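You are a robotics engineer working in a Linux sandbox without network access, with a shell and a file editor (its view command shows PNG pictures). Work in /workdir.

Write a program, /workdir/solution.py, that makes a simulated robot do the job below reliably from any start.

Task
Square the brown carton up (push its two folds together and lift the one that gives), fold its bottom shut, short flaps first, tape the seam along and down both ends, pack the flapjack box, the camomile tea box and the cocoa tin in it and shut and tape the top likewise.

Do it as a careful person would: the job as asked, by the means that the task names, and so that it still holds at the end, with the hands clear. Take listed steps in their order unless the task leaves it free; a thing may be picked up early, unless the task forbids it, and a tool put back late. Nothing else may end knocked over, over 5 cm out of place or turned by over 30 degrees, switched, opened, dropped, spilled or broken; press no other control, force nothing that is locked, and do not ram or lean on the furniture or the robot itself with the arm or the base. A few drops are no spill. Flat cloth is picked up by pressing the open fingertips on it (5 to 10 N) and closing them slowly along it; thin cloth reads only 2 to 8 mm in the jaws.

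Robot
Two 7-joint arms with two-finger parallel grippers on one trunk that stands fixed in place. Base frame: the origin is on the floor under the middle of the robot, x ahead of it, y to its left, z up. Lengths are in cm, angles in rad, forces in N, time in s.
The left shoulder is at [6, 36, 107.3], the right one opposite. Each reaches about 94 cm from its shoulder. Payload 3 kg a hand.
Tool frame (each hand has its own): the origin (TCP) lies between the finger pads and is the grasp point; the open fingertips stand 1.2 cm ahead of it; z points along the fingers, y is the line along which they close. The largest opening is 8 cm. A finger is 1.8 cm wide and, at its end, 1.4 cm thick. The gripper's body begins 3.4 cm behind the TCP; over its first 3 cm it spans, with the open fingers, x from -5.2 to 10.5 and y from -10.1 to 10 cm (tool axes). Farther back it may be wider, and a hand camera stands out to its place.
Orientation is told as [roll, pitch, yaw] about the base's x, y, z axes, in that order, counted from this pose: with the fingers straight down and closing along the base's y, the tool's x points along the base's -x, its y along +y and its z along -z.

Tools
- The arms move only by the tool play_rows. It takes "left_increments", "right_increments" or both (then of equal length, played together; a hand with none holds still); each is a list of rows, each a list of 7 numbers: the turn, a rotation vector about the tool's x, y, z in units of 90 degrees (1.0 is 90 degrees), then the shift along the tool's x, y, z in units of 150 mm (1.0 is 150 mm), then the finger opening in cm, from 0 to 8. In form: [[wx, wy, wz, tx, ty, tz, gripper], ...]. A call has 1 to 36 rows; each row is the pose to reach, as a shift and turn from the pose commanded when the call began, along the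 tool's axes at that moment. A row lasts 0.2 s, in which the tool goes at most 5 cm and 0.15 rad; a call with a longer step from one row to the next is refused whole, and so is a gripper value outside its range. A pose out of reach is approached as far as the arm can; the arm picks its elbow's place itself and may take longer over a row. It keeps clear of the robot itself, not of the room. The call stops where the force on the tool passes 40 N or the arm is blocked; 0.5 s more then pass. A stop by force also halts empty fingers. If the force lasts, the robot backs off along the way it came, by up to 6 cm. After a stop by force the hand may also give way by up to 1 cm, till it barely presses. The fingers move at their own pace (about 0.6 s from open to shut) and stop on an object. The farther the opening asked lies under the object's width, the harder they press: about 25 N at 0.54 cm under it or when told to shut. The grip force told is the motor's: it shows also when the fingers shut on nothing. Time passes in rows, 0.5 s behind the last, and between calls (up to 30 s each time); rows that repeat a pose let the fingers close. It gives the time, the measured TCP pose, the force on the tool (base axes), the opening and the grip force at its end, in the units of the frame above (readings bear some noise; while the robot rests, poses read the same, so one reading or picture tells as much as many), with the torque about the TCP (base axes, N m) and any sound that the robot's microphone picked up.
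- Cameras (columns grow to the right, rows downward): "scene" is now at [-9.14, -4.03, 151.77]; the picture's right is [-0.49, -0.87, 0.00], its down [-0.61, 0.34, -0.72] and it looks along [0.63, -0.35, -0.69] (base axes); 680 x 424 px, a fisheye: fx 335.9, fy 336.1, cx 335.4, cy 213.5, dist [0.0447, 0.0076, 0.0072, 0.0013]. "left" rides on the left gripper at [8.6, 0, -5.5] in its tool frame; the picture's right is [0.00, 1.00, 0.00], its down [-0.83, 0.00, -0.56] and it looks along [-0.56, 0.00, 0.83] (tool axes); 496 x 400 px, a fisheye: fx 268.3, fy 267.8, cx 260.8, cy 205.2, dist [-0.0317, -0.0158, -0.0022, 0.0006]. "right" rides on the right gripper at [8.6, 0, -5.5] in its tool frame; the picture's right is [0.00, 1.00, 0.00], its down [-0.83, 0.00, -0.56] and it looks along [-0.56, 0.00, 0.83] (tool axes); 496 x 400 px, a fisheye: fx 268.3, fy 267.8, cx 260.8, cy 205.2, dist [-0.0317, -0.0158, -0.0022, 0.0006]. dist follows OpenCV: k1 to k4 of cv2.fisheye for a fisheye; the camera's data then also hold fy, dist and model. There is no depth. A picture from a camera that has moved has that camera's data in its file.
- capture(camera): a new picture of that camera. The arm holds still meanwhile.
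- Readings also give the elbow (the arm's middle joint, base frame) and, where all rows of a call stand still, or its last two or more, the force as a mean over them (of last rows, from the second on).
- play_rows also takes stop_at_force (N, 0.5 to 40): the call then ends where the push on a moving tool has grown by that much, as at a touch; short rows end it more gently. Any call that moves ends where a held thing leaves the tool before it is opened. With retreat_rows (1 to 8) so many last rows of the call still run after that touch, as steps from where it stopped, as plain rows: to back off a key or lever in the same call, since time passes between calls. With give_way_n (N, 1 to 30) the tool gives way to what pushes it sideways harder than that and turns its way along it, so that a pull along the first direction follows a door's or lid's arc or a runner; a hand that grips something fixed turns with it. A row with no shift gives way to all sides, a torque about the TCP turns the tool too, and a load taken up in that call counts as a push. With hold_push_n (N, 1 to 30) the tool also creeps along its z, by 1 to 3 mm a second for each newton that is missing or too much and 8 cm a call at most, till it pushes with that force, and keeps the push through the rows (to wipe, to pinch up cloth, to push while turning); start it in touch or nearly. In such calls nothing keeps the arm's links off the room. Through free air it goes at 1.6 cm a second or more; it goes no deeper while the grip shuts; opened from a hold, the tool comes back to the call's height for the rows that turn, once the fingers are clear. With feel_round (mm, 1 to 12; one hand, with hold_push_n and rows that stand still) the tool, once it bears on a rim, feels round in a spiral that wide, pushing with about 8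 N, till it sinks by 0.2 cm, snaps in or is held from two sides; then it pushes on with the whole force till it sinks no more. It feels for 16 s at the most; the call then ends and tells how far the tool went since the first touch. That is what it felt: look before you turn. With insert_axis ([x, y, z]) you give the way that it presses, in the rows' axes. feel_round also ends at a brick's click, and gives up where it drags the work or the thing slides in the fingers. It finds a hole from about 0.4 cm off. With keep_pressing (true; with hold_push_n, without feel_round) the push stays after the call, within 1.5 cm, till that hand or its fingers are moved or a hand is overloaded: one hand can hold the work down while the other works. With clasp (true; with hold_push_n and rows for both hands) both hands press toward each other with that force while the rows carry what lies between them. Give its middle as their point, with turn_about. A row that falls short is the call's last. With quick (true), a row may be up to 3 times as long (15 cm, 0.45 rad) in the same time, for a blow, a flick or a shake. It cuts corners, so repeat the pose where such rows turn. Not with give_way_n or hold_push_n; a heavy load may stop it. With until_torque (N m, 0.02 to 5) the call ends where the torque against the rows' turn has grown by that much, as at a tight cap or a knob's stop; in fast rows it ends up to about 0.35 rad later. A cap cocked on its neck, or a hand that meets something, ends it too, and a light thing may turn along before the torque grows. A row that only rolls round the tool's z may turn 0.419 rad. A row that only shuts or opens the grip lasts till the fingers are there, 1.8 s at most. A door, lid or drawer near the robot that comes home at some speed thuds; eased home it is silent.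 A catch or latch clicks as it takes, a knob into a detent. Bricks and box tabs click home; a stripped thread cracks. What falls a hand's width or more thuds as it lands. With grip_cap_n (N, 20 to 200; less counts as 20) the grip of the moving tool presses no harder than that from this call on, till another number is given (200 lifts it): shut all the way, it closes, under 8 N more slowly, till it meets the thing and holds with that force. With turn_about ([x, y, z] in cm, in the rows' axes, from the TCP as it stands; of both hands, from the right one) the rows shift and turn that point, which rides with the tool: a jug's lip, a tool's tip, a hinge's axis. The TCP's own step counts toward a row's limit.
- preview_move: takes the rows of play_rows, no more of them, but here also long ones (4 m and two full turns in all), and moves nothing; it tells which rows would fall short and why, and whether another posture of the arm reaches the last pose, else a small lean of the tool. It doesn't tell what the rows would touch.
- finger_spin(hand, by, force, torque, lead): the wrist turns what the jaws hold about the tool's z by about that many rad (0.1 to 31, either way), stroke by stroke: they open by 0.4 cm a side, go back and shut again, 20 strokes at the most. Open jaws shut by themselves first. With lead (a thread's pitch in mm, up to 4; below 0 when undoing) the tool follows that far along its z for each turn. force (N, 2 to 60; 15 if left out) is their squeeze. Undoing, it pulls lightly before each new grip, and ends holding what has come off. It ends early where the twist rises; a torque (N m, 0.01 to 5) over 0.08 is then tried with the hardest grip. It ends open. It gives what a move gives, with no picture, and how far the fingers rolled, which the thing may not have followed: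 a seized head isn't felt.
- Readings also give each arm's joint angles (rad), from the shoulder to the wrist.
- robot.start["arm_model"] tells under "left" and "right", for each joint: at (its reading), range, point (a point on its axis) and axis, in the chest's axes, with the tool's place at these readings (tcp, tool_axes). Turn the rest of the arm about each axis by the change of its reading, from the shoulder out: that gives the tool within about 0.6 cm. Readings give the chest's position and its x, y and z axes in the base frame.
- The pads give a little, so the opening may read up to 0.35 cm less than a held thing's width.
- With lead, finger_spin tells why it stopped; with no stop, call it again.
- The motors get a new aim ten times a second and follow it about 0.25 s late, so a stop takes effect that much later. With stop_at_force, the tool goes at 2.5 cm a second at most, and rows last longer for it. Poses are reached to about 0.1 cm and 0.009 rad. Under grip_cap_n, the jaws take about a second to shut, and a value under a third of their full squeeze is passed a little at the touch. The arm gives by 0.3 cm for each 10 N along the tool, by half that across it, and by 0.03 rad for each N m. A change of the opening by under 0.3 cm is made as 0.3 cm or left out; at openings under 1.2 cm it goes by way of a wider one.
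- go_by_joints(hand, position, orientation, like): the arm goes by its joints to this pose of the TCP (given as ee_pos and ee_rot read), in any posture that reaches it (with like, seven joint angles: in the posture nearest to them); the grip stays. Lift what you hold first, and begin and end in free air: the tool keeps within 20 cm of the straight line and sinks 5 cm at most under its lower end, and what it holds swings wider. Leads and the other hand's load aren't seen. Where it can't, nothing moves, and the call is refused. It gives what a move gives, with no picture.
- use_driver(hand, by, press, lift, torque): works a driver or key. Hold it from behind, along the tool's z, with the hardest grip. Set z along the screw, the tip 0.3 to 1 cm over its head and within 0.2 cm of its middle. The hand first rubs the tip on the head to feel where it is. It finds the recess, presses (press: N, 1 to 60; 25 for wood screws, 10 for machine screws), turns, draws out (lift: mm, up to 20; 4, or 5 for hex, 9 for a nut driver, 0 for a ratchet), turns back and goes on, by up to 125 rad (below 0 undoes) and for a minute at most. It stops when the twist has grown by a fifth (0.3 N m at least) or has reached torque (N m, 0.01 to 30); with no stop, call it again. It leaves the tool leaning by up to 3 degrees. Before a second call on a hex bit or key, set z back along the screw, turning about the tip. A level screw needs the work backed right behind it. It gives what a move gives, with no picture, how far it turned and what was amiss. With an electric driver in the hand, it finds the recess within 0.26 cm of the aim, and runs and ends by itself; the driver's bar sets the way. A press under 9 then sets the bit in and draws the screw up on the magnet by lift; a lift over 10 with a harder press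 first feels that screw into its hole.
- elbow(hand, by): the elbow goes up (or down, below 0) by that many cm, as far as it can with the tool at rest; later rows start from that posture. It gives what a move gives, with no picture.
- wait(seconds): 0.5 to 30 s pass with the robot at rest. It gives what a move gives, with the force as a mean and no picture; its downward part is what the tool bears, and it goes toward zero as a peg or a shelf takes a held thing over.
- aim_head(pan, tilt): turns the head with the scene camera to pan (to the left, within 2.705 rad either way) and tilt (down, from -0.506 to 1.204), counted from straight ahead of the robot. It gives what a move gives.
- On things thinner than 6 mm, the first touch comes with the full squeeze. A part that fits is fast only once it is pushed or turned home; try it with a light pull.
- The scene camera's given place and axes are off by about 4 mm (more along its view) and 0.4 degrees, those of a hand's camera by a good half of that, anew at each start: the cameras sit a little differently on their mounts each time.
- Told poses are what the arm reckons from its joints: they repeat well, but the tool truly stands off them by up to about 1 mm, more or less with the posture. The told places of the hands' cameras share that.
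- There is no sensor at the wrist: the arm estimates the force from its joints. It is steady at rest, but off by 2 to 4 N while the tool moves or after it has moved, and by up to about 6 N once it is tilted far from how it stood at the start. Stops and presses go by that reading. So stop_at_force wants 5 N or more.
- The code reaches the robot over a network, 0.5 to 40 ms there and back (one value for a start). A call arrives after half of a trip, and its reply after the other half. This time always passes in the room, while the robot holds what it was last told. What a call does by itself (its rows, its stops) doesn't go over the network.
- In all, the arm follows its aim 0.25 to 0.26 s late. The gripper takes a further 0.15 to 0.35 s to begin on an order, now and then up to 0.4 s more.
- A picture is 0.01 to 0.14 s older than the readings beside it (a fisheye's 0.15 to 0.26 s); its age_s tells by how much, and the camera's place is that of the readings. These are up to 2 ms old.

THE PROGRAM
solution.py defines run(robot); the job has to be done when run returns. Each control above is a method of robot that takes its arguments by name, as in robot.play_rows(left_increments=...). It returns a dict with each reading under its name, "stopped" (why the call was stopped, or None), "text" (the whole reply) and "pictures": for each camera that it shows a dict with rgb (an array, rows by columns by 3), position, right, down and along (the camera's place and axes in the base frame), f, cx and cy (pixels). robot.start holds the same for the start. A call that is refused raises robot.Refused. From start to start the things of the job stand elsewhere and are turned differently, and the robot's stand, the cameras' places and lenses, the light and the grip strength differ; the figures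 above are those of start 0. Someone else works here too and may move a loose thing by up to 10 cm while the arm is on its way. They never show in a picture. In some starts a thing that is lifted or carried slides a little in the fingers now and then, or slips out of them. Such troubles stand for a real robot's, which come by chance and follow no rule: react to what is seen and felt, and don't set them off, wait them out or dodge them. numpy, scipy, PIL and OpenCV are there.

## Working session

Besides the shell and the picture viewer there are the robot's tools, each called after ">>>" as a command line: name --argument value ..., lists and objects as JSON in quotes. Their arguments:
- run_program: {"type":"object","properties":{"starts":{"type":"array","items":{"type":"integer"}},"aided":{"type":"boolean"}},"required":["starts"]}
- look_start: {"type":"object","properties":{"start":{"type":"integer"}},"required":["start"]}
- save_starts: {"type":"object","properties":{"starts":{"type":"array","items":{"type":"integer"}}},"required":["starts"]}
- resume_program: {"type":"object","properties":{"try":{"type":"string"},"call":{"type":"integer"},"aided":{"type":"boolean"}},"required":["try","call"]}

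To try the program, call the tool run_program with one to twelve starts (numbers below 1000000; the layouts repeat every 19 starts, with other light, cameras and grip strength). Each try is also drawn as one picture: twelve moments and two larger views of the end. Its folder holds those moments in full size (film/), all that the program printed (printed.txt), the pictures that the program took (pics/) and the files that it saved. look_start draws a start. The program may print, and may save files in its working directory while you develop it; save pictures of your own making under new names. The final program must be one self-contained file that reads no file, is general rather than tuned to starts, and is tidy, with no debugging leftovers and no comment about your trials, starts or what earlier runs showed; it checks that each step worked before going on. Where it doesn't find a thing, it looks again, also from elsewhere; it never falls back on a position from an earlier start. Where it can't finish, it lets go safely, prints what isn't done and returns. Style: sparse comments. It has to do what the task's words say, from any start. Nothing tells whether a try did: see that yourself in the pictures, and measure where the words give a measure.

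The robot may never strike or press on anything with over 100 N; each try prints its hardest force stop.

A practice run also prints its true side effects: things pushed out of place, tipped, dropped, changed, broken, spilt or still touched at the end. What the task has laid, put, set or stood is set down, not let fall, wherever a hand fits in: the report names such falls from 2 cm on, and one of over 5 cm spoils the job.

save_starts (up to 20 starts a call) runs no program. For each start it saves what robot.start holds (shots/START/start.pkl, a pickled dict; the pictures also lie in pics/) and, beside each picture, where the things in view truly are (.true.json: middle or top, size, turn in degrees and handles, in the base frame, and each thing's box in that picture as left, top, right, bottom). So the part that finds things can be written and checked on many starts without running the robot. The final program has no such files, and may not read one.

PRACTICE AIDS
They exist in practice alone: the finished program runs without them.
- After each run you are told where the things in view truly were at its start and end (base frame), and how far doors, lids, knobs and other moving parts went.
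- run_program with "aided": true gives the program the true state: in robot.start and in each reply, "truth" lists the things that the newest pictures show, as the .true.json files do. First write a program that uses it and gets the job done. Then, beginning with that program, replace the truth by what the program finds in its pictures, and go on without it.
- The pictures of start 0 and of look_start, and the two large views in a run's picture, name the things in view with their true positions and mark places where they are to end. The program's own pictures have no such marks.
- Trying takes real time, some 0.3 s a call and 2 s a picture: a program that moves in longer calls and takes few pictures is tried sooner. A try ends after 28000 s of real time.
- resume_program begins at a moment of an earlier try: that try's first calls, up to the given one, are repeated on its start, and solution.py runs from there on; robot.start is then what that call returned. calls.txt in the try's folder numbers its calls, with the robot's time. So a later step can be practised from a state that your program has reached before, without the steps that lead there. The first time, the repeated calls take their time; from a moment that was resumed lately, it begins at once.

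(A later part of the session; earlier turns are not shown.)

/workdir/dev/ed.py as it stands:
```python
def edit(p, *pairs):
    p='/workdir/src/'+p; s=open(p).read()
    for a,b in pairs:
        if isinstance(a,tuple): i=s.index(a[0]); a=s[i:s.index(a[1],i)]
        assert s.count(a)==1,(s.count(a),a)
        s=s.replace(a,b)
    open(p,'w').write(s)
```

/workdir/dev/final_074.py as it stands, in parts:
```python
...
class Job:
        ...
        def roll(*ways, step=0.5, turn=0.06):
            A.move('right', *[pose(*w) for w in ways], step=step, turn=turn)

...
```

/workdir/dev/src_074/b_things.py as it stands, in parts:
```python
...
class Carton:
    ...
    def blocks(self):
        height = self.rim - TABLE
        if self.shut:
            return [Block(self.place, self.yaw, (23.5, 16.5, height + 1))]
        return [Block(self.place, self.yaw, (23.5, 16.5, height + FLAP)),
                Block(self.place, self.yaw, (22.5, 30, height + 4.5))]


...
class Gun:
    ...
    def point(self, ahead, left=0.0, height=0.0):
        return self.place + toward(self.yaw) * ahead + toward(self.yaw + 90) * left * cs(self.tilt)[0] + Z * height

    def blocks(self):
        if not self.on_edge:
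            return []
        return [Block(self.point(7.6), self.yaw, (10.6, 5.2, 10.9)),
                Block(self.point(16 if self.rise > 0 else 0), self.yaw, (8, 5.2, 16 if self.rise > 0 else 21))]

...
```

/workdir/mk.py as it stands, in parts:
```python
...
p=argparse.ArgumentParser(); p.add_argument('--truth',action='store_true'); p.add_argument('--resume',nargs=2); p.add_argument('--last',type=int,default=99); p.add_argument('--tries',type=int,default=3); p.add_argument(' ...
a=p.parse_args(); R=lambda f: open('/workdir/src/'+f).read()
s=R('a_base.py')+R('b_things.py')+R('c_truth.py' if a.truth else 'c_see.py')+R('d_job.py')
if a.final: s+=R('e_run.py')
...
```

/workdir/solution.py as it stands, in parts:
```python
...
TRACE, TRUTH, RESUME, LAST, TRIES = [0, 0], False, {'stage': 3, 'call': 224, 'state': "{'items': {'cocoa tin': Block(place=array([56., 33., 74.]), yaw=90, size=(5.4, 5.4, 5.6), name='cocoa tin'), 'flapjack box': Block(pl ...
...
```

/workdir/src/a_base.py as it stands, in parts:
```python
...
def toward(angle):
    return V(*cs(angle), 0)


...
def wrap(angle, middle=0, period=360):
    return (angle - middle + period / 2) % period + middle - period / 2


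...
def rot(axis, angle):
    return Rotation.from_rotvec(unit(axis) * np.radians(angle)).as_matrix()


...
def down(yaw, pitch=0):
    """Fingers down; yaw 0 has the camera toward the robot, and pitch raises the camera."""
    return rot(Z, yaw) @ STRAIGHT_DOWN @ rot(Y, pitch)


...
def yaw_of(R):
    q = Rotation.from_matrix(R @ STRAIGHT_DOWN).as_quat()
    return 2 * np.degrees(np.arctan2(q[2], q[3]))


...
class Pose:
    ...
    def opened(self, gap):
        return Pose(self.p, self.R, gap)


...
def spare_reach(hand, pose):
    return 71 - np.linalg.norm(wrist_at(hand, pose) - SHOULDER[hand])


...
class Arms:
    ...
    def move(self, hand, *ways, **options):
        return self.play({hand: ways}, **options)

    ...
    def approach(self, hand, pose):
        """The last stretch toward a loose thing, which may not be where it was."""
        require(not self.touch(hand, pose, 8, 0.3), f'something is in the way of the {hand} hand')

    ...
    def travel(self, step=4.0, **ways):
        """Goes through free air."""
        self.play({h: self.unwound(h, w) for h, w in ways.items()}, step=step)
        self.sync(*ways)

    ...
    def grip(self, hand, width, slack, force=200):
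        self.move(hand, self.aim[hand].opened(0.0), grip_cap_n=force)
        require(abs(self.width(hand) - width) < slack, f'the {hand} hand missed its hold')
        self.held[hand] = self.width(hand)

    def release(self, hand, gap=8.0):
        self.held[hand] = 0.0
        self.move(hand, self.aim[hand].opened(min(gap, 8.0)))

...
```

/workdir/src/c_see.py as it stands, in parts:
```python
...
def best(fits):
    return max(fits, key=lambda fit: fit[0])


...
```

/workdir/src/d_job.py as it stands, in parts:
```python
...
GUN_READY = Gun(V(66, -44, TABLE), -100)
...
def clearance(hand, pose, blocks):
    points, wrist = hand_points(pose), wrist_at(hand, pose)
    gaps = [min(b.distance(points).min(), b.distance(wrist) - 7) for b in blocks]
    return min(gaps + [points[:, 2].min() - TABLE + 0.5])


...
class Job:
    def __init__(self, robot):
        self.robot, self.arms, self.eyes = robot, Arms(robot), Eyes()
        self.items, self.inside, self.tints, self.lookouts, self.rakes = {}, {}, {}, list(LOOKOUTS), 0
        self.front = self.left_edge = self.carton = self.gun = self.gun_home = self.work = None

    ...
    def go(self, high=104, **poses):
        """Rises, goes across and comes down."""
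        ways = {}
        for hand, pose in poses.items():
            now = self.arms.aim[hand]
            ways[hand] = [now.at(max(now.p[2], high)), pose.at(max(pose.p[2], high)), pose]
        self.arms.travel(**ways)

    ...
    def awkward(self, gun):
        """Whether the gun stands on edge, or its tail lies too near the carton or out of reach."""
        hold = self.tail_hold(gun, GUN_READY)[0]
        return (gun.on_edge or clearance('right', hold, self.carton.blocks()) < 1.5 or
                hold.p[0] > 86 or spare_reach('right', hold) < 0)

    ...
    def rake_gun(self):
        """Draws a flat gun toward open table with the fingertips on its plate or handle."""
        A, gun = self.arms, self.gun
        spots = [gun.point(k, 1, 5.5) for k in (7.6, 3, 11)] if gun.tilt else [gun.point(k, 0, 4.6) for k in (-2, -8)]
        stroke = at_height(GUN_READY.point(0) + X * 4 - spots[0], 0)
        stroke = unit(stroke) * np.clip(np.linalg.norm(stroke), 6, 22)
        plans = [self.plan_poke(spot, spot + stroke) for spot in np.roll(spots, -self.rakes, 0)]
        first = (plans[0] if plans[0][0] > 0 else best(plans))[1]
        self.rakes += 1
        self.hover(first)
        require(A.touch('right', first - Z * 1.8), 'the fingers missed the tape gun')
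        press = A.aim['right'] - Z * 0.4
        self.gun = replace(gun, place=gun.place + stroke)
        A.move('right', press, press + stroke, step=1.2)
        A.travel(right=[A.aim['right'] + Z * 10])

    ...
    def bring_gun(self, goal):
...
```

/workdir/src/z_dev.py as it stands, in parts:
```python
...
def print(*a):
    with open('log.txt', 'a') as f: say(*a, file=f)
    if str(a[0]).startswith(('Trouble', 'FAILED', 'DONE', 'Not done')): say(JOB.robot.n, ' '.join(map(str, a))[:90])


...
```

>>> resume_program --try "runs/091_start96" --call 224 --aided true

```text
start 96: the program ran to its end; ended at 1506 s after 547 calls; force stops 2, the hardest at 45 N; side effects: none; picture: runs/095_start96/film.png
truly, at the start (base frame, cm): brown carton middle [66.6, -15.0, 74.2], turned -87.0 degrees; flapjack box middle [71.8, 6.3, 76.1], turned 152.0 degrees; brown carton inside top [61.7, -15.3, 81.8], turned -87.0 degrees; camomile tea box middle [86.4, 13.6, 76.4], turned -152.0 degrees; cocoa tin middle [60.6, 16.3, 76.8], turned 78.0 degrees; brown carton back bottom flap middle [58.1, -30.5, 75.1], turned to 0.0 degrees (shut 90.0, open 0.0); brown carton back wall middle [67.5, -30.0, 75.1], turned to 178.0 degrees (shut 90.0, open 0.0); brown carton back top flap middle [76.9, -29.5, 75.1], turned to 0.0 degrees (shut 90.0, open 0.0); brown carton front bottom flap middle [57.3, -15.6, 74.2], turned to 0.0 degrees (shut 90.0, open 0.0); brown carton left bottom flap middle [57.5, -12.0, 74.8], turned to 0.0 degrees (shut 90.0, open 0.0); brown carton left wall middle [66.5, -11.5, 74.8], turned to 2.0 degrees (shut 90.0, open 0.0); brown carton front top flap middle [76.0, -14.5, 74.2], turned to 0.0 degrees (shut 90.0, open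 0.0); brown carton left top flap middle [75.4, -11.0, 74.8], turned to 0.0 degrees (shut 90.0, open 0.0); red tape gun middle [81.9, -57.9, 76.9], turned 28.0 degrees
truly, at the end (base frame, cm): brown carton middle [59.2, -9.6, 87.1], turned -32.0 degrees; flapjack box middle [75.1, 32.9, 76.1], turned 90.0 degrees; camomile tea box middle [65.5, 32.9, 76.4], turned -90.0 degrees; cocoa tin middle [56.0, 33.0, 76.8], turned 48.0 degrees; brown carton right bottom flap middle [69.9, -7.0, 92.4], turned to 88.8 degrees (shut 90.0, open 0.0); brown carton front bottom flap middle [60.9, -7.0, 95.0], turned to 53.1 degrees (shut 90.0, open 0.0); brown carton right wall middle [73.1, -9.2, 87.1], turned to 87.4 degrees (shut 90.0, open 0.0); brown carton back bottom flap middle [66.3, 0.5, 95.0], turned to 53.1 degrees (shut 90.0, open 0.0); brown carton left bottom flap middle [57.2, 0.5, 92.4], turned to 88.8 degrees (shut 90.0, open 0.0); brown carton left wall middle [54.1, 2.7, 87.1], turned to 87.4 degrees (shut 90.0, open 0.0); brown carton back wall middle [67.9, 3.1, 87.1], turned to 92.6 degrees (shut 90.0, open 0.0); brown carton right top flap middle [73.0, -9.2, 78.1], turned to 0.7 degrees (shut 90.0, open 0.0); brown carton front top flap middle [59.2, -9.6, 77.8], turned to -0.2 degrees (shut 90.0, open 0.0); red tape gun middle [88.2, -41.3, 78.8], turned 14.0 degrees; brown carton left top flap middle [54.1, 2.7, 78.1], turned to -0.1 degrees (shut 90.0, open 0.0); brown carton back top flap middle [67.7, 2.8, 77.8], turned to 5.6 degrees (shut 90.0, open 0.0)
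truly, parts that move: brown carton back bottom flap turns from 90 (shut) to 0 (open) degrees: 0 at the start, -2.4 to 90.2 on the way, 53.1 at the end; brown carton back wall turns from 90 (shut) to 0 (open) degrees: 178 at the start, 91.8 to 178 on the way, 92.6 at the end; brown carton back top flap turns from 90 (shut) to 0 (open) degrees: 0 at the start, 0 to 15.5 on the way, 5.6 at the end; brown carton front bottom flap turns from 90 (shut) to 0 (open) degrees: 0 at the start, 0 to 90.3 on the way, 53.1 at the end; brown carton left bottom flap turns from 90 (shut) to 0 (open) degrees: 0 at the start, 0 to 118 on the way, 88.8 at the end; brown carton left wall turns from 90 (shut) to 0 (open) degrees: 2 at the start, 2 to 88.2 on the way, 87.4 at the end; brown carton front top flap turns from 90 (shut) to 0 (open) degrees: 0 at the start, -10.9 to 1.3 on the way, -0.2 at the end; brown carton left top flap turns from 90 (shut) to 0 (open) degrees: 0 at the start, -0.2 to 0 on the way, -0.1 at the end
379 Trouble: the tape gun does not come to its place
539 Trouble: the tape gun does not come to its place
697 Trouble: the tape gun does not come to its place
751 Trouble: the tape gun is not to be seen
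760 Trouble: the tape gun is not to be seen
769 Trouble: the tape gun is not to be seen
771 FAILED shut and tape the bottom
```

```bash
cd /workdir && cat runs/095_start96/log.txt | cut -c1-200
```

```text
== 3 shut and tape the bottom 224
  227 gun 1.22 (57.2,-45.7) -27.1 TILT 90  | true None 
  230 gun 1.20 (57.2,-45.7) -27.1 TILT 90  | true None 
  238 gun 1.01 (59.4,-41.4) -1.8 TILT -90  | true None 
  241 gun 1.00 (59.5,-41.4) -1.6 TILT -90  | true None 
  249 gun 1.17 (59.0,-45.6) -25.1 TILT 90  | true None 
  252 gun 1.01 (58.9,-46.0) -24.4 TILT -90  | true None 
  260 gun 1.17 (60.5,-41.3) -0.4 TILT 90  | true None 
  263 gun 1.18 (60.5,-41.3) -0.5 TILT 90  | true None 
  271 gun 1.15 (60.1,-45.7) -23.0 TILT 90  | true None 
  274 gun 1.14 (60.0,-45.8) -22.8 TILT 90  | true None 
  282 gun 1.19 (61.6,-41.2) 1.4 TILT 90  | true None 
  285 gun 1.19 (61.6,-41.3) 1.6 TILT 90  | true None 
  293 gun 1.17 (61.4,-45.9) -21.8 TILT 90  | true None 
  296 gun 1.18 (61.5,-45.9) -21.6 TILT 90  | true None 
  304 gun 1.14 (62.9,-41.2) 2.4 TILT 90  | true None 
  307 gun 1.14 (62.9,-41.2) 2.4 TILT 90  | true None 
  315 gun 1.12 (63.0,-45.6) -20.9 TILT 90  | true None 
  318 gun 1.13 (62.8,-45.8) -19.5 TILT 90  | true None 
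  326 gun 1.14 (64.0,-41.6) 1.6 TILT 90  | true None 
  329 gun 1.12 (64.0,-41.5) 1.2 TILT 90  | true None 
  337 gun 1.20 (63.8,-46.2) -20.4 TILT 90  | true None 
  340 gun 1.22 (63.8,-46.2) -20.4 TILT 90  | true None 
  348 gun 1.15 (65.2,-41.4) 3.1 TILT 90  | true None 
  351 gun 1.14 (65.1,-41.5) 3.1 TILT 90  | true None 
  359 gun 1.22 (65.1,-46.1) -18.8 TILT 90  | true None 
  362 gun 1.20 (65.1,-46.1) -19.0 TILT 90  | true None 
  370 gun 1.01 (66.4,-42.1) 1.8 TILT -90  | true None 
  373 gun 1.14 (66.2,-41.9) 1.8 TILT 90  | true None 
  at 378 Trouble ['attempt:1712', '<lambda>:1721', '_seal:1893', 'bring_gun:1411'] [-1.8  0.8  8.3] [-1.4  0.9 -0.3] 2.5 0.0 [55.3  0.1 94.4] [ 74.5 -45.6  96.3]
Trouble: the tape gun does not come to its place
  387 gun 1.22 (66.1,-46.5) -20.4 TILT 90  | true (65.6,-48.1) -20.0 TILT 90 
  390 gun 1.22 (66.1,-46.5) -20.5 TILT 90  | true (65.6,-48.1) -20.0 TILT 90 
  398 gun 1.03 (67.3,-42.0) 3.6 TILT -90  | true (67.3,-40.6) 4.0 TILT 90 
  401 gun 1.03 (67.3,-42.0) 3.4 TILT -90  | true (67.3,-40.6) 4.0 TILT 90 
  409 gun 1.20 (67.4,-46.4) -19.3 TILT 90  | true (66.9,-48.1) -19.0 TILT 90 
  412 gun 1.23 (67.3,-46.5) -19.2 TILT 90  | true (66.9,-48.1) -19.0 TILT 90 
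  420 gun 1.02 (68.4,-42.4) 2.2 TILT -90  | true (68.5,-41.0) 3.0 TILT 90 
  423 gun 1.00 (68.4,-42.4) 2.4 TILT -90  | true (68.5,-41.0) 3.0 TILT 90 
  431 gun 1.21 (68.4,-46.9) -20.7 TILT 90  | true (68.9,-45.8) -20.0 TILT 90 
  434 gun 1.00 (68.2,-46.9) -20.7 TILT -90  | true (68.9,-45.8) -20.0 TILT 90 
  442 gun 1.03 (69.5,-42.4) 3.2 TILT -90  | true (69.6,-41.0) 4.0 TILT 90 
  445 gun 1.04 (69.6,-42.4) 3.1 TILT -90  | true (69.6,-41.0) 4.0 TILT 90 
  453 gun 1.01 (69.4,-47.0) -20.0 TILT -90  | true (70.1,-45.7) -19.0 TILT 90 
  456 gun 1.00 (69.4,-46.9) -20.0 TILT -90  | true (70.1,-45.7) -19.0 TILT 90 
  464 gun 1.04 (70.6,-42.9) 1.9 TILT -90  | true (70.8,-41.5) 2.0 TILT 90 
  467 gun 1.03 (70.6,-42.9) 1.9 TILT -90  | true (70.8,-41.5) 2.0 TILT 90 
  475 gun 1.15 (70.7,-47.5) -20.2 TILT 90  | true (71.2,-46.3) -21.0 TILT 90 
  478 gun 1.17 (70.7,-47.5) -20.5 TILT 90  | true (71.2,-46.3) -21.0 TILT 90 
  486 gun 1.01 (71.9,-42.9) 3.1 TILT -90  | true (72.2,-44.5) 3.0 TILT 90 
  489 gun 1.00 (72.0,-43.0) 2.8 TILT -90  | true (72.2,-44.5) 3.0 TILT 90 
  497 gun 1.20 (72.0,-47.6) -19.8 TILT 90  | true (71.5,-49.2) -20.0 TILT 90 
  500 gun 1.16 (72.0,-47.5) -19.4 TILT 90  | true (71.5,-49.2) -20.0 TILT 90 
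  508 gun 1.06 (73.1,-43.2) 3.2 TILT 90  | true (73.2,-42.0) 2.0 TILT 90 
  511 gun 1.03 (73.2,-43.2) 2.4 TILT 90  | true (73.2,-42.0) 2.0 TILT 90 
  519 gun 1.17 (73.0,-47.7) -19.2 TILT 90  | true (73.6,-46.6) -20.0 TILT 90 
  522 gun 1.14 (73.0,-47.7) -19.0 TILT 90  | true (73.6,-46.6) -20.0 TILT 90 
  530 gun 1.02 (74.1,-43.5) 1.8 TILT -90  | true (74.2,-42.1) 3.0 TILT 90 
  533 gun 1.02 (74.2,-43.5) 1.8 TILT -90  | true (74.2,-42.1) 3.0 TILT 90 
  at 538 Trouble ['attempt:1712', '<lambda>:1721', '_seal:1893', 'bring_gun:1411'] [-0.3  1.   0.5] [-1.6 -0.1 -1.2] 4.0 0.0 [ 56.  26. 110.] [ 82.5 -47.2  96.3]
Trouble: the tape gun does not come to its place
  545 gun 1.06 (74.0,-47.9) -19.2 TILT 90  | true (73.6,-49.6) -21.0 TILT 90 
  548 gun 1.03 (74.1,-47.9) -18.8 TILT 90  | true (73.6,-49.6) -21.0 TILT 90 
  556 gun 0.98 (75.3,-43.7) 1.6 TILT -90  | true (75.4,-42.3) 3.0 TILT 90 
  559 gun 0.97 (75.1,-43.7) 1.4 TILT -90  | true (75.4,-42.3) 3.0 TILT 90 
  567 gun 1.09 (75.1,-48.2) -19.3 TILT 90  | true (74.7,-49.9) -21.0 TILT 90 
  570 gun 0.99 (75.1,-48.2) -18.5 TILT 90  | true (74.7,-49.9) -21.0 TILT 90 
  578 gun 1.01 (76.1,-44.1) 0.8 TILT -90  | true (76.4,-42.7) 2.0 TILT 90 
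  581 gun 0.98 (76.0,-44.1) 0.2 TILT -90  | true (76.4,-42.7) 2.0 TILT 90 
  589 gun 0.90 (75.9,-48.8) -22.2 TILT 90  | true (76.7,-47.6) -22.0 TILT 90 
  592 gun 0.93 (76.0,-48.8) -22.2 TILT 90  | true (76.7,-47.6) -22.0 TILT 90 
  600 gun 0.89 (77.4,-44.4) 0.2 TILT -90  | true (77.6,-42.9) 2.0 TILT 90 
  603 gun 0.86 (77.4,-44.3) 0.1 TILT -90  | true (77.6,-42.9) 2.0 TILT 90 
  611 gun 0.88 (77.4,-49.1) -21.8 TILT 90  | true (76.8,-50.6) -22.0 TILT 90 
  614 gun 0.90 (77.2,-49.0) -21.8 TILT 90  | true (76.8,-50.6) -22.0 TILT 90 
  622 gun 0.79 (78.6,-44.4) 3.8 TILT 90  | true (78.7,-43.1) 3.0 TILT 90 
  625 gun 0.81 (78.6,-44.4) 3.6 TILT 90  | true (78.7,-43.1) 3.0 TILT 90 
  633 gun 0.95 (78.8,-48.8) -17.2 TILT 90  | true (79.2,-47.7) -19.0 TILT 90 
  636 gun 0.98 (78.8,-48.8) -17.3 TILT 90  | true (79.2,-47.7) -19.0 TILT 90 
  644 gun 0.78 (79.6,-44.4) 4.4 TILT 90  | true (79.8,-43.2) 4.0 TILT 90 
  647 gun 0.84 (79.7,-44.5) 4.0 TILT 90  | true (79.8,-43.2) 4.0 TILT 90 
  655 gun 0.94 (79.8,-49.1) -17.2 TILT 90  | true (80.2,-48.0) -19.0 TILT 90 
  658 gun 0.99 (79.8,-49.0) -17.4 TILT 90  | true (80.2,-48.0) -19.0 TILT 90 
  666 gun 0.79 (80.8,-44.7) 4.3 TILT 90  | true (80.8,-43.5) 4.0 TILT 90 
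  669 gun 0.76 (80.8,-44.7) 4.2 TILT 90  | true None 
  677 gun 0.92 (80.9,-49.3) -19.3 TILT 90  | true None 
  680 gun 0.95 (81.0,-49.2) -16.9 TILT 90  | true None 
  688 gun 0.76 (81.8,-44.9) 4.2 TILT 90  | true None 
  691 gun 0.79 (81.9,-44.9) 3.9 TILT 90  | true None 
  at 696 Trouble ['attempt:1712', '<lambda>:1721', '_seal:1893', 'bring_gun:1411'] [-0.8 -0.6  0.5] [-0.8 -0.8 -1.6] 5.5 0.0 [ 56.  26. 110.] [ 89.9 -48.8  96.3]
Trouble: the tape gun does not come to its place
  703 gun 0.90 (81.9,-49.6) -19.6 TILT 90  | true None 
  706 gun 0.93 (81.8,-49.7) -20.0 TILT 90  | true None 
  714 gun 0.79 (83.0,-45.7) 0.4 TILT -90  | true None 
  717 gun 0.81 (83.0,-45.7) 0.7 TILT -90  | true None 
  725 gun 0.92 (82.8,-50.4) -22.7 TILT 90  | true None 
  728 gun 0.91 (82.8,-50.5) -22.7 TILT 90  | true None 
  736 gun 0.91 (84.0,-46.2) 0.7 TILT 90  | true None 
  739 gun 0.83 (83.9,-46.2) 0.7 TILT 90  | true None 
  747 gun 0.46 None  | true None 
  750 gun 0.39 None  | true (84.5,-43.8) 14.0 TILT 90 
  at 750 Trouble ['attempt:1712', '<lambda>:1721', '_seal:1893', 'bring_gun:1395', 'see_gun:1297', 'search:892'] [-0.5  0.2 -0.1] [-3.1 -0.4 -0.6] 7.0 8.0 [ 56.  26. 110.] [ 72.1 -23.9 110.1]
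Trouble: the tape gun is not to be seen
  756 gun 0.46 None  | true None 
  759 gun 0.38 None  | true (84.5,-43.8) 14.0 TILT 90 
  at 759 Trouble ['attempt:1712', '<lambda>:1721', '_seal:1893', 'bring_gun:1395', 'see_gun:1297', 'search:892'] [ 0.   1.1 -0.7] [-0.9 -0.1  0. ] 8.0 8.0 [ 56.  26. 110.] [ 72.1 -23.9 110. ]
Trouble: the tape gun is not to be seen
  765 gun 0.44 None  | true None 
  768 gun 0.38 None  | true (84.5,-43.8) 14.0 TILT 90 
  at 768 Trouble ['attempt:1712', '<lambda>:1721', '_seal:1893', 'bring_gun:1395', 'see_gun:1297', 'search:892'] [-0.8  0.2 -0.5] [-1.5  0.9 -0.1] 8.0 8.0 [ 56.  26. 110.] [ 72. -24. 110.]
Trouble: the tape gun is not to be seen
FAILED shut and tape the bottom
```

```bash
cd /workdir
grep -n "def topple_gun" -A22 dev/final_074.py; grep -n "def bring_gun" -A26 dev/final_074.py; grep -h -c "TILT" runs/0[6-9]*/log.txt | paste -sd' '; grep -l "TILT -\?90" runs/0[6-9]*/log.txt; python dev/v.py 3 1.0 095_start96:227 238 249 379 747 750
```

```text
1291:    def topple_gun(self):
1292-        """Tips a gun that stands on edge toward open table."""
1293-        gun = self.gun
1294-        top = gun.point(7.6, 0, 10.9)
1295-        way = min((toward(gun.yaw + k) for k in (90, -90)), key=lambda w: apart(top + w, GUN_READY.point(0, 4)))
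1296-        first, last = self.poke(top - way * 5.5 - Z * 2.8, top + way * 4)
1297-        self.arms.move('right', first, last, step=0.8)
1298-        self.gun = Gun(gun.place + way * 9, gun.yaw)
1299-        self.arms.travel(right=[last + Z * 10])
1300-
1301-    def tail_hold(self, gun, goal):
1302-        turn = np.clip(wrap(goal.yaw - gun.yaw), -135, 135)
1303-        yaws = [wrap(gun.yaw + k, MIDDLE_YAW['right']) for k in (0, 180)]
1304-        yaw = min(yaws, key=lambda y: max(abs(y - 45), abs(y + turn - 45), 150))
1305-        return Pose(gun.point(-6, 0, GUN_HEIGHT), down(yaw, -10 if yaw == yaws[0] else 10), 6.0), turn
1306-
1307-    def drag_gun(self, goal):
1308-        A, gun = self.arms, self.gun
1309-        hold, turn = self.tail_hold(gun, goal)
1310-        self.go(88, right=hold + Z * 5)
1311-        A.approach('right', hold)
1312-        A.grip('right', 2.25, 0.4)
1313-        ways = []
1341:    def bring_gun(self, goal):
1342-        for _ in range(14):
1343-            gun = self.gun or self.see_gun(None)
1344-            ready = gun.lies_at(GUN_READY)
1345-            pose = gun_raised(gun, 0) if ready else self.tail_hold(gun, goal)[0]
1346-            gun = self.see_gun(None if self.awkward(gun) else pose)
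1347-            self.gun_home = self.gun_home or gun
1348-            target = GUN_READY if gun.tilt else goal
1349-            if gun.on_edge:
1350-                self.topple_gun()
1351-            elif self.awkward(gun):
1352-                self.rake_gun()
1353-            elif not gun.lies_at(target):
1354-                self.drag_gun(target)
1355-            elif ready and gun.tilt:
1356-                self.flip_gun()
1357-            elif ready or target is self.gun_home:
1358-                return gun
1359-        raise Trouble('the tape gun does not come to its place')
1360-
1361-    def take_gun(self):
1362-        A, gun = self.arms, self.bring_gun(GUN_READY)
1363-        hold = gun_raised(gun, 0).opened(6.0)
1364-        A.travel(right=[hold + Z * 4])
1365-        A.approach('right', hold)
1366-        A.grip('right', 2.25, 0.4)
1367-        self.gun = None
0 0 0 0 0 0 0 0 0 0 0 0 0 0 0 0 0 0 22 0 0 36 6 18 48 35 13 0 8 8 2 5 9 14 7 0 0 0 0 0 0 0 0 0 0 0 0 0 0 0 0 0 0 0 0 0 0 0 0 7 0 0 0 6 0 0 0 0 0 0 0 0 0 0 0 0 12 2 0 0 0 0 0 0 0 0 0 0 0 0 0 0 0 0 0 0 0 0 0 0 0 0 0 0 0 0 0 0 0 0 0 0 0 0 0 0 0 0 0 0 0 0 0 0 0 0 0 0 0 3 0 0 0 0 0 95
runs/066_start16/log.txt
runs/066_start6/log.txt
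runs/067_start17/log.txt
runs/067_start18/log.txt
runs/067_start6/log.txt
runs/068_start10/log.txt
runs/068_start12/log.txt
runs/068_start3/log.txt
runs/068_start4/log.txt
runs/068_start8/log.txt
runs/068_start9/log.txt
runs/069_start19/log.txt
runs/073_start39/log.txt
runs/073_start43/log.txt
runs/076_start67/log.txt
runs/076_start68/log.txt
runs/095_start96/log.txt
```

View /tmp/a.png

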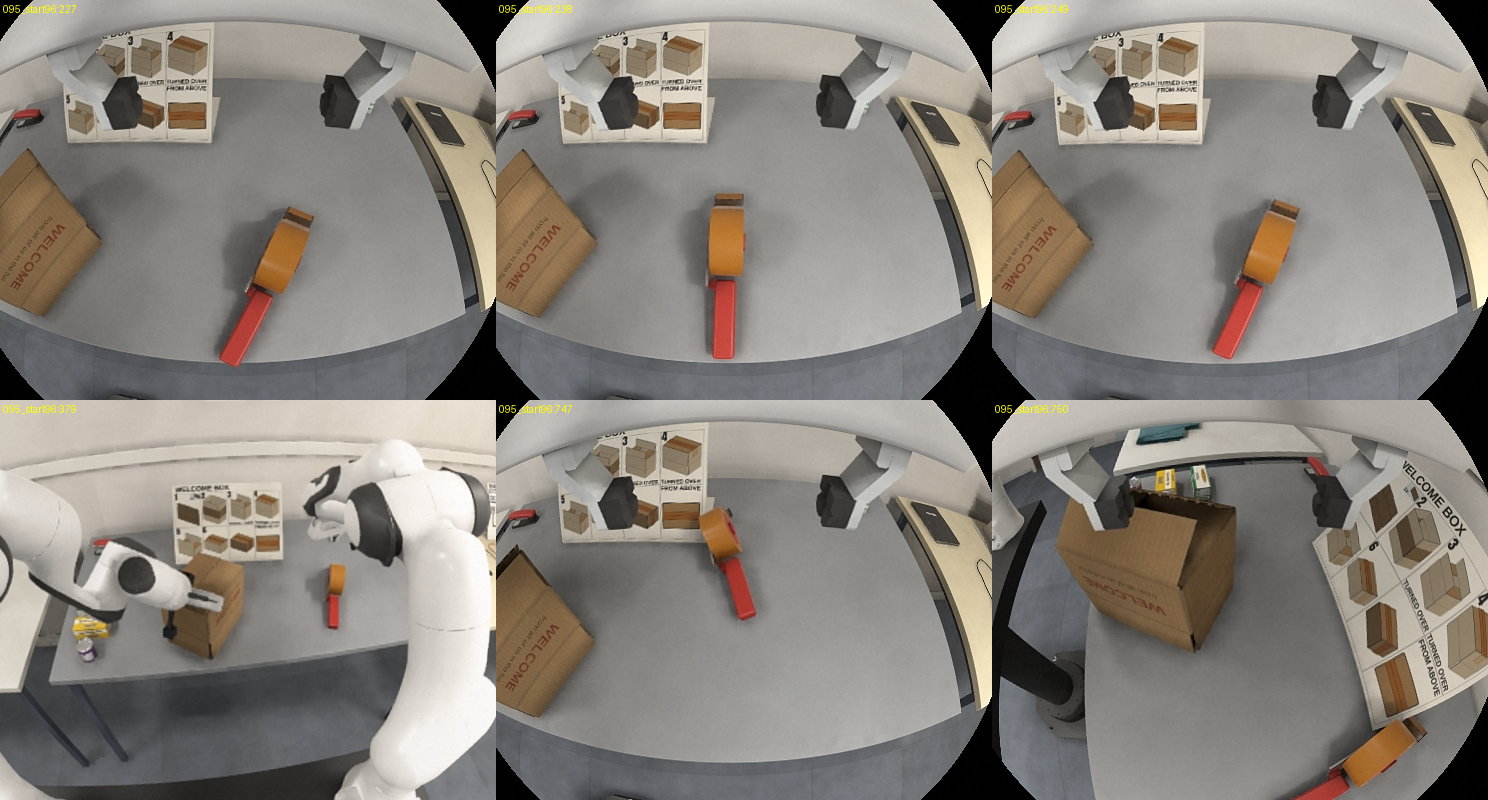

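```bash
cd /workdir && for r in 067_start17 067_start18 067_start6 068_start10 068_start12 068_start3 068_start4 068_start8 068_start9 069_start19 073_start39 073_start43 076_start67 076_start68; do echo "-- $r"; grep " gun " runs/$r/log.txt | grep -A1 "TILT -\?90.*|" | cut -c1-100 | head -7; done; grep -n "def gun" -A22 src/c_see.py | sed -n 28,80p
```

```text
-- 067_start17
  147 gun 0.87 (93.1,-20.1) 161.2 TILT -90  | true None 
  154 gun 0.48 None  | true None 
-- 067_start18
  265 gun 0.90 (89.4,-16.6) 152.4 TILT -90  | true None 
  272 gun 1.04 (87.8,-20.9) 118.6 TILT -90  | true None 
  281 gun 0.51 (88.6,-25.3) 111.1 TILT -90  | true (90.0,-25.3) 111.0 TILT 90 
  290 gun 0.41 None  | true (89.9,-27.1) 113.0 TILT 90 
  293 gun 1.04 (88.1,-27.6) 113.4 TILT -90  | true None 
  302 gun 0.38 None  | true (89.8,-27.1) 113.0 TILT 90 
  305 gun 1.04 (88.0,-27.6) 113.4 TILT -90  | true None 
-- 067_start6
  155 gun 1.05 (72.4,-26.3) 164.1 TILT -90  | true (73.5,-24.9) 163.0 TILT 90 
  166 gun 0.80 (72.4,-26.3) 163.4 TILT -90  | true (73.5,-24.9) 163.0 TILT 90 
  185 gun 0.79 (72.4,-26.3) 163.1 TILT -90  | true (72.6,-27.8) 163.0 TILT 90 
  196 gun 0.96 (73.8,-44.2) -100.2 TILT -90  | true (72.5,-44.6) -100.0 TILT 90 
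  204 gun 0.28 None  | true (62.8,-41.0) -132.0  
--
  238 gun 1.08 (70.6,-26.6) 155.0 TILT -90  | true (70.6,-27.9) 154.0 TILT 90 
-- 068_start10
  198 gun 1.03 (62.8,-31.9) 144.5 TILT -90  | true None 
  201 gun 1.04 (62.7,-31.8) 144.2 TILT -90  | true None 
  210 gun 0.80 (56.7,-44.6) 166.0 TILT 180  | true (57.3,-44.5) 167.0 TILT 180 
--
  306 gun 1.08 (90.7,-39.8) 112.2 TILT -90  | true None 
  309 gun 1.08 (90.7,-39.8) 111.5 TILT -90  | true None 
  316 gun 0.97 (85.7,-40.4) 139.1 TILT -90  | true None 
-- 068_start12
  269 gun 1.06 (68.8,-30.4) 138.2 TILT -90  | true None 
  272 gun 1.04 (68.8,-30.5) 138.2 TILT -90  | true None 
  281 gun 0.66 (63.5,-39.7) 158.9 TILT 180  | true (64.0,-39.4) 161.0 TILT 180 
--
  511 gun 0.95 (69.2,-36.2) 158.4 TILT -90  | true (70.3,-34.6) 158.0 TILT 90 
  514 gun 0.94 (69.2,-36.2) 158.6 TILT -90  | true (70.3,-34.6) 158.0 TILT 90 
  523 gun 0.64 (65.7,-48.2) 172.9 TILT 180  | true (66.4,-47.9) 175.0 TILT 180 
-- 068_start3
  183 gun 1.08 (70.6,-30.1) 143.6 TILT -90  | true None 
  186 gun 1.09 (70.5,-30.1) 143.8 TILT -90  | true None 
  195 gun 0.83 (64.6,-42.2) 177.1 TILT 180  | true (65.0,-41.9) 178.0 TILT 180 
--
  425 gun 0.97 (62.5,-33.1) 163.6 TILT -90  | true (62.7,-34.5) 163.0 TILT 90 
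  428 gun 0.97 (62.5,-33.1) 163.6 TILT -90  | true (62.7,-34.5) 163.0 TILT 90 
  437 gun 0.70 (62.0,-45.0) -176.7 TILT 180  | true (62.2,-44.6) -175.0 TILT 180 
-- 068_start4
  183 gun 1.00 (65.3,-34.2) -101.6 TILT -90  | true None 
  186 gun 0.99 (65.3,-34.2) -101.6 TILT -90  | true None 
-- 068_start8
  228 gun 0.72 (94.0,-38.1) -168.7 TILT -90  | true None 
  231 gun 0.59 None  | true None 
  234 gun 0.72 (93.9,-38.1) -167.7 TILT -90  | true None 
  241 gun 0.95 (99.4,-50.4) -125.8 TILT 180  | true None 
-- 068_start9
  192 gun 1.03 (63.7,-31.9) 143.4 TILT -90  | true None 
  195 gun 1.03 (63.7,-31.9) 143.5 TILT -90  | true None 
  204 gun 0.67 (57.6,-44.3) 165.9 TILT 180  | true (58.0,-44.0) 167.0 TILT 180 
--
  477 gun 1.07 (93.3,-33.0) 117.4 TILT -90  | true (91.9,-33.6) 117.0 TILT 90 
  480 gun 1.09 (93.2,-33.0) 117.1 TILT -90  | true (91.9,-33.6) 117.0 TILT 90 
  487 gun 1.04 (90.9,-40.1) 132.6 TILT -90  | true (92.0,-39.0) 132.0 TILT 90 
-- 069_start19
  442 gun 0.90 (69.9,-24.4) -146.0 TILT -90  | true (71.1,-25.1) -146.0 TILT 90 
  445 gun 0.71 (69.8,-24.3) -145.6 TILT -90  | true (71.1,-25.1) -146.0 TILT 90 
  454 gun 0.61 None  | true (70.9,-26.5) -121.0 TILT 90 
  457 gun 0.78 (71.7,-28.1) -120.4 TILT -90  | true (70.9,-26.5) -121.0 TILT 90 
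  464 gun 1.03 (83.1,-32.3) -85.1 TILT 180  | true (83.2,-32.0) -84.0 TILT 180 
-- 073_start39
  462 gun 0.79 (75.4,-25.5) -115.1 TILT -90  | true (74.0,-24.5) -115.0 TILT 90 
  465 gun 0.78 (75.4,-25.6) -114.7 TILT -90  | true (74.0,-24.5) -115.0 TILT 90 
  472 gun 1.05 (88.0,-28.4) -78.7 TILT 180  | true None 
-- 073_start43
  224 gun 0.86 (84.5,-40.3) 160.9 TILT -90  | true None 
  227 gun 0.88 (84.4,-40.3) 161.1 TILT -90  | true None 
  234 gun 0.85 (84.3,-53.9) -167.8 TILT 180  | true None 
-- 076_start67
  394 gun 1.08 (75.9,-21.0) 164.2 TILT -90  | true (76.6,-19.7) 163.0 TILT 90 
  397 gun 1.09 (75.9,-20.9) 164.0 TILT -90  | true (76.6,-19.7) 163.0 TILT 90 
  411 gun 1.09 (75.9,-20.9) 164.4 TILT -90  | true (75.7,-22.6) 164.0 TILT 90 
  426 gun 1.09 (75.9,-21.0) 164.4 TILT -90  | true (75.7,-22.6) 164.0 TILT 90 
  439 gun 1.08 (75.9,-21.0) 164.7 TILT -90  | true (75.7,-22.6) 164.0 TILT 90 
  454 gun 1.08 (75.9,-21.0) 164.9 TILT -90  | true (75.7,-22.6) 164.0 TILT 90 
Trouble: the tape gun cannot be held
-- 076_start68
  463 gun 0.84 (75.8,-49.0) 165.7 TILT 90  | true (75.9,-50.2) 165.0 TILT 90 
  466 gun 0.89 (76.1,-48.8) 163.1 TILT -90  | true (75.9,-50.2) 165.0 TILT 90 
  473 gun 1.15 (79.9,-37.7) 166.0   | true (79.7,-37.8) 165.0  
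342-            places = self.likely_places(view, ['red'], 18 if rise < 0 else 4.4)
343-            fits.append((*gun_shape(tilt, rise).locate([view], places, range(-180, 180, 10), 2), tilt, rise))
344-            if fits[-1][0] > 1.0:
345-                break
346-        score, place, yaw, tilt, rise = best(fits)
347-        distinct = score > 0.5 and sum(fit[0] > score - 0.3 for fit in fits) == 1
348-        return Gun(place, wrap(yaw), tilt, rise) if distinct or score > 0.7 else None
349-
350:    def gun_sits_well(self, view, hand):
351-        """Whether the handle reaches as far past the hand's camera as it does in a sound hold."""
352-        handle = grid(np.arange(4, 9.1, 0.5), [-0.5, 0, 0.5], [-1.5]) @ (hand.R @ rot(Y, -GUN_PITCH)).T
353-        return (view.sample(view.red, hand.p + handle)[0].reshape(-1, 3).max(1) > 0.25).all()
354-
355-    def flat_carton(self, views):
356-        places = grid(np.arange(50, 92, 1.5), np.arange(-45, 15, 1.5), [TABLE])
357-        score, place, yaw = carton_shape(Carton(LYING, None, 0, 2)).locate(views, places, range(-160, -19, 6), 2)
358-        return Carton(LYING, place, yaw, 2) if score > 1.1 else None
359-
360-    def carton(self, views, guess, stances, spread=1):
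361-        places = grid(around(guess.place[0], 12 * spread, 1.5), around(guess.place[1], 12 * spread, 1.5), [TABLE])
362-        fits = []
363-        for stance in stances:
364-            starts = []
365-            for skew in (2, 25, 45, 65, 87) if stance == LYING else (87,):
366-                shape = carton_shape(Carton(stance, None, 0, skew))
367-                score, place, yaw = shape.locate(views, places, around(guess.yaw, 42 * spread, 7), 1, FINE[:1])
368-                starts.append((score, Carton(stance, place, yaw, skew)))
369-            fits.append(self.refine(views, best(starts)[1]))
370-        score, box = best(fits)
371-        return box if score > 0.85 else None
372-
```

```bash
cd /workdir && python - <<'E'
exec(open('dev/ed.py').read())
edit('d_job.py',("""    def topple_gun(self):
        \"\"\"Tips a gun that stands on edge toward open table, or pushes it on if there is no room for that.\"\"\"
""","""    def lean_gun_over(self):
        \"\"\"Grips the roll of a gun that stands on edge and leans it till it falls flat; gives whether there is room.\"\"\"
        A, gun, carton = self.arms, self.gun, self.carton.blocks()

        def plan(side, R):
            foot = gun.point(7.6) + toward(gun.yaw + side) * 2.6
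            arm = gun.point(7.6, 0, 5.7) - R[:, 2] * 3.4 - foot
            turns = [rot(toward(gun.yaw), -side * k / 8) for k in range(5)]
            ways = [Pose(foot + turn @ arm, turn @ R) for turn in turns]
            ends = ways[0], ways[-1] - ways[-1].R[:, 2] * 4
            room = min(*(min(clearance('right', e, carton), spare_reach('right', e) - 2) for e in ends),
                       clearance('right', ways[0], gun.blocks()[1:]), ways[-1].p[0] - self.front - 4)
            ease = min(room, 1.5) + (side == gun.tilt) - abs(wrap(yaw_of(R) - 30)) / 90
            return (ease, ways) if room > 0.5 else (-np.inf, None)

        ways = best(plan(side, down(gun.yaw + swing, pitch))
                    for side in (90, -90) for swing in (0, 180) for pitch in (-25, 25, 35))[1]
        if not ways:
            return False
        self.go(100, right=ways[0].opened(8.0) - ways[0].R[:, 2] * 5 + Z * 2)
        A.approach('right', ways[0])
        A.grip('right', 5.3, 0.9, force=20)
        A.move('right', *ways, step=1.5, turn=0.1)
        A.release('right')
        self.gun = None
        clear = ways[-1] - ways[-1].R[:, 2] * 5
        A.travel(2, right=[clear, clear + Z * 10])
        return True

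    def topple_gun(self):
        \"\"\"Pushes a gun that stands on edge toward open table, where it may tip over.\"\"\"
"""),
("""            if gun.on_edge:
                self.topple_gun()
            elif self.awkward(gun):
                self.rake_gun()
""","""            self.nudges += self.awkward(gun)
            if gun.on_edge:
                if self.nudges % 3 == 0 or not self.lean_gun_over():
                    self.topple_gun()
            elif self.awkward(gun):
                self.rake_gun()
"""),
("np.roll(spots, -self.rakes, 0)","np.roll(spots, 1 - self.nudges, 0)"),
("        self.rakes += 1\n",""),
("self.lookouts, self.rakes =","self.lookouts, self.nudges ="))
edit('c_see.py',("if fits[-1][0] > 1.0:","if fits[-1][0] > 1.1:"))
E
grep -n "^def best" -A4 src/c_see.py
cat > dev/x_bring.py <<'E'
def _seal(self, stance):
    self.bring_gun(GUN_READY); print('DONE bring')
Job.seal = _seal
_sg = Job.see_gun
def sg(self, pose):
    if self.robot.n > RESUME['call'] + 110: print('FAILED long'); raise SystemExit
    return _sg(self, pose)
Job.see_gun = sg
E
python mk.py --resume 091_start96 3 --last 3 --extra dev/x_bring.py
```

```text
17:def best(fits):
18-    return max(fits, key=lambda fit: fit[0])
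19-
20-
21-class View:
resume at call 224
```

>>> resume_program --try "runs/091_start96" --call 224 --aided true

```text
start 96: the program ran to its end; ended at 562 s after 64 calls; force stops 0; side effects: none; picture: runs/096_start96/film.png
truly, at the start (base frame, cm): brown carton middle [66.6, -15.0, 74.2], turned -87.0 degrees; flapjack box middle [71.8, 6.3, 76.1], turned 152.0 degrees; brown carton inside top [61.7, -15.3, 81.8], turned -87.0 degrees; camomile tea box middle [86.4, 13.6, 76.4], turned -152.0 degrees; cocoa tin middle [60.6, 16.3, 76.8], turned 78.0 degrees; brown carton back bottom flap middle [58.1, -30.5, 75.1], turned to 0.0 degrees (shut 90.0, open 0.0); brown carton back wall middle [67.5, -30.0, 75.1], turned to 178.0 degrees (shut 90.0, open 0.0); brown carton back top flap middle [76.9, -29.5, 75.1], turned to 0.0 degrees (shut 90.0, open 0.0); brown carton front bottom flap middle [57.3, -15.6, 74.2], turned to 0.0 degrees (shut 90.0, open 0.0); brown carton left bottom flap middle [57.5, -12.0, 74.8], turned to 0.0 degrees (shut 90.0, open 0.0); brown carton left wall middle [66.5, -11.5, 74.8], turned to 2.0 degrees (shut 90.0, open 0.0); brown carton front top flap middle [76.0, -14.5, 74.2], turned to 0.0 degrees (shut 90.0, open 0.0); brown carton left top flap middle [75.4, -11.0, 74.8], turned to 0.0 degrees (shut 90.0, open 0.0); red tape gun middle [81.9, -57.9, 76.9], turned 28.0 degrees
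truly, at the end (base frame, cm): brown carton middle [58.7, -9.5, 87.1], turned -32.0 degrees; flapjack box middle [75.1, 32.9, 76.1], turned 90.0 degrees; brown carton inside top [62.8, -3.1, 92.1], turned -32.0 degrees; camomile tea box middle [65.5, 32.9, 76.4], turned -90.0 degrees; cocoa tin middle [56.0, 33.0, 76.8], turned 48.0 degrees; brown carton left bottom flap middle [56.8, 0.6, 92.4], turned to 88.8 degrees (shut 90.0, open 0.0); brown carton back bottom flap middle [65.8, 0.5, 95.0], turned to 53.1 degrees (shut 90.0, open 0.0); brown carton left wall middle [53.6, 2.8, 87.1], turned to 87.4 degrees (shut 90.0, open 0.0); brown carton back wall middle [67.5, 3.1, 87.1], turned to 92.6 degrees (shut 90.0, open 0.0); red tape gun middle [62.5, -47.6, 78.6], turned -24.0 degrees; brown carton front bottom flap middle [60.3, -7.0, 95.0], turned to 53.1 degrees (shut 90.0, open 0.0); brown carton left top flap middle [53.6, 2.8, 78.1], turned to -0.2 degrees (shut 90.0, open 0.0); brown carton right bottom flap middle [69.4, -7.0, 92.4], turned to 88.8 degrees (shut 90.0, open 0.0); brown carton right wall middle [72.5, -9.2, 87.1], turned to 87.4 degrees (shut 90.0, open 0.0)
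truly, parts that move: brown carton back bottom flap turns from 90 (shut) to 0 (open) degrees: 0 at the start, 0 to 89.2 on the way, 53.1 at the end; brown carton back wall turns from 90 (shut) to 0 (open) degrees: 178 at the start, 92.6 to 178 on the way, 92.6 at the end; brown carton back top flap turns from 90 (shut) to 0 (open) degrees: 0 at the start, 0 to 0 on the way, 0 at the end; brown carton front bottom flap turns from 90 (shut) to 0 (open) degrees: 0 at the start, 0 to 89.3 on the way, 53.1 at the end; brown carton left bottom flap turns from 90 (shut) to 0 (open) degrees: 0 at the start, 0 to 89.7 on the way, 88.8 at the end; brown carton left wall turns from 90 (shut) to 0 (open) degrees: 2 at the start, 2 to 87.4 on the way, 87.4 at the end; brown carton front top flap turns from 90 (shut) to 0 (open) degrees: 0 at the start, -1.4 to 0 on the way, -0.7 at the end; brown carton left top flap turns from 90 (shut) to 0 (open) degrees: 0 at the start, -0.2 to 0 on the way, -0.2 at the end
231 Trouble: unsupported operand type(s) for /: 'NoneType' and 'int'
240 Trouble: unsupported operand type(s) for /: 'NoneType' and 'int'
257 Trouble: unsupported operand type(s) for /: 'NoneType' and 'int'
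263 Trouble: unsupported operand type(s) for /: 'NoneType' and 'int'
280 Trouble: unsupported operand type(s) for /: 'NoneType' and 'int'
286 Trouble: unsupported operand type(s) for /: 'NoneType' and 'int'
288 FAILED shut and tape the bottom
```

```bash
cd /workdir && cat runs/096_start96/log.txt | cut -c1-200 | head -30
```

```text
== 3 shut and tape the bottom 224
  227 gun 1.16 (56.8,-45.7) -26.2 TILT 90  | true (57.9,-44.7) -26.0 TILT 90 
  230 gun 1.19 (57.1,-45.8) -26.6 TILT 90  | true (57.9,-44.7) -26.0 TILT 90 
  at 230 TypeError ['attempt:1742', '<lambda>:1751', '_seal:1923', 'bring_gun:1431', 'lean_gun_over:1350', 'best:1860', 'best:396', '<genexpr>:1350'] [-2.9  1.4  7.1] [-0.3  1.4  0.5] 2.5 7.95 [55.3  
Trouble: unsupported operand type(s) for /: 'NoneType' and 'int'
  239 gun 1.19 (57.2,-45.8) -26.6 TILT 90  | true (57.9,-44.7) -26.0 TILT 90 
  at 239 TypeError ['attempt:1742', '<lambda>:1751', '_seal:1923', 'bring_gun:1431', 'lean_gun_over:1350', 'best:1860', 'best:396', '<genexpr>:1350'] [-0.7 -0.8  1.2] [-0.9  1.6 -0.1] 4.0 7.95 [ 56.  
Trouble: unsupported operand type(s) for /: 'NoneType' and 'int'
  245 gun 1.20 (57.3,-45.7) -27.1 TILT 90  | true (57.9,-44.7) -26.0 TILT 90 
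  253 gun 1.13 (59.2,-41.2) -1.8 TILT 90  | true (59.2,-42.9) -2.0 TILT 90 
  256 gun 1.19 (59.0,-41.3) -1.1 TILT 90  | true (59.2,-42.9) -2.0 TILT 90 
  at 256 TypeError ['attempt:1742', '<lambda>:1751', '_seal:1923', 'bring_gun:1431', 'lean_gun_over:1350', 'best:1860', 'best:396', '<genexpr>:1350'] [ 0.6 -0.1  1.5] [-0.8  0.2  0. ] 5.5 8.0 [ 56.  2
Trouble: unsupported operand type(s) for /: 'NoneType' and 'int'
  262 gun 1.20 (59.0,-41.3) -1.1 TILT 90  | true (59.2,-42.9) -2.0 TILT 90 
  at 262 TypeError ['attempt:1742', '<lambda>:1751', '_seal:1923', 'bring_gun:1431', 'lean_gun_over:1350', 'best:1860', 'best:396', '<genexpr>:1350'] [0.6 0.  1.5] [-0.2  0.7 -0.4] 7.0 8.0 [ 56.  26. 
Trouble: unsupported operand type(s) for /: 'NoneType' and 'int'
  268 gun 1.19 (59.0,-41.3) -1.2 TILT 90  | true (59.2,-42.9) -2.0 TILT 90 
  276 gun 1.16 (58.9,-45.5) -24.8 TILT 90  | true (59.3,-44.5) -24.0 TILT 90 
  279 gun 1.14 (58.8,-45.5) -24.9 TILT 90  | true (59.3,-44.5) -24.0 TILT 90 
  at 279 TypeError ['attempt:1742', '<lambda>:1751', '_seal:1923', 'bring_gun:1431', 'lean_gun_over:1350', 'best:1860', 'best:396', '<genexpr>:1350'] [-0.1 -0.3  0.6] [-0.2  0.8 -0.2] 8.0 7.95 [ 56.  
Trouble: unsupported operand type(s) for /: 'NoneType' and 'int'
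  285 gun 1.15 (58.8,-45.5) -24.9 TILT 90  | true (59.3,-44.5) -24.0 TILT 90 
  at 285 TypeError ['attempt:1742', '<lambda>:1751', '_seal:1923', 'bring_gun:1431', 'lean_gun_over:1350', 'best:1860', 'best:396', '<genexpr>:1350'] [-0.1 -0.2  0.6] [ 0.   0.8 -0.2] 8.0 7.95 [ 56.  
Trouble: unsupported operand type(s) for /: 'NoneType' and 'int'
FAILED shut and tape the bottom
```

```bash
cd /workdir && python - <<'E'
exec(open('dev/ed.py').read())
edit('d_job.py',("Pose(foot + turn @ arm, turn @ R) for","Pose(foot + turn @ arm, turn @ R, 8.0) for"),
("right=ways[0].opened(8.0) - ways[0].R[:, 2] * 5","right=ways[0] - ways[0].R[:, 2] * 5"),
("A.move('right', *ways, step=1.5, turn=0.1)\n        A.release('right')","A.move('right', *[way.opened(0.0) for way in ways], step=1.5, turn=0.1)\n        A.release('right')"))
E
python mk.py --resume 091_start96 3 --last 3 --extra dev/x_bring.py
```

```text
resume at call 224
```

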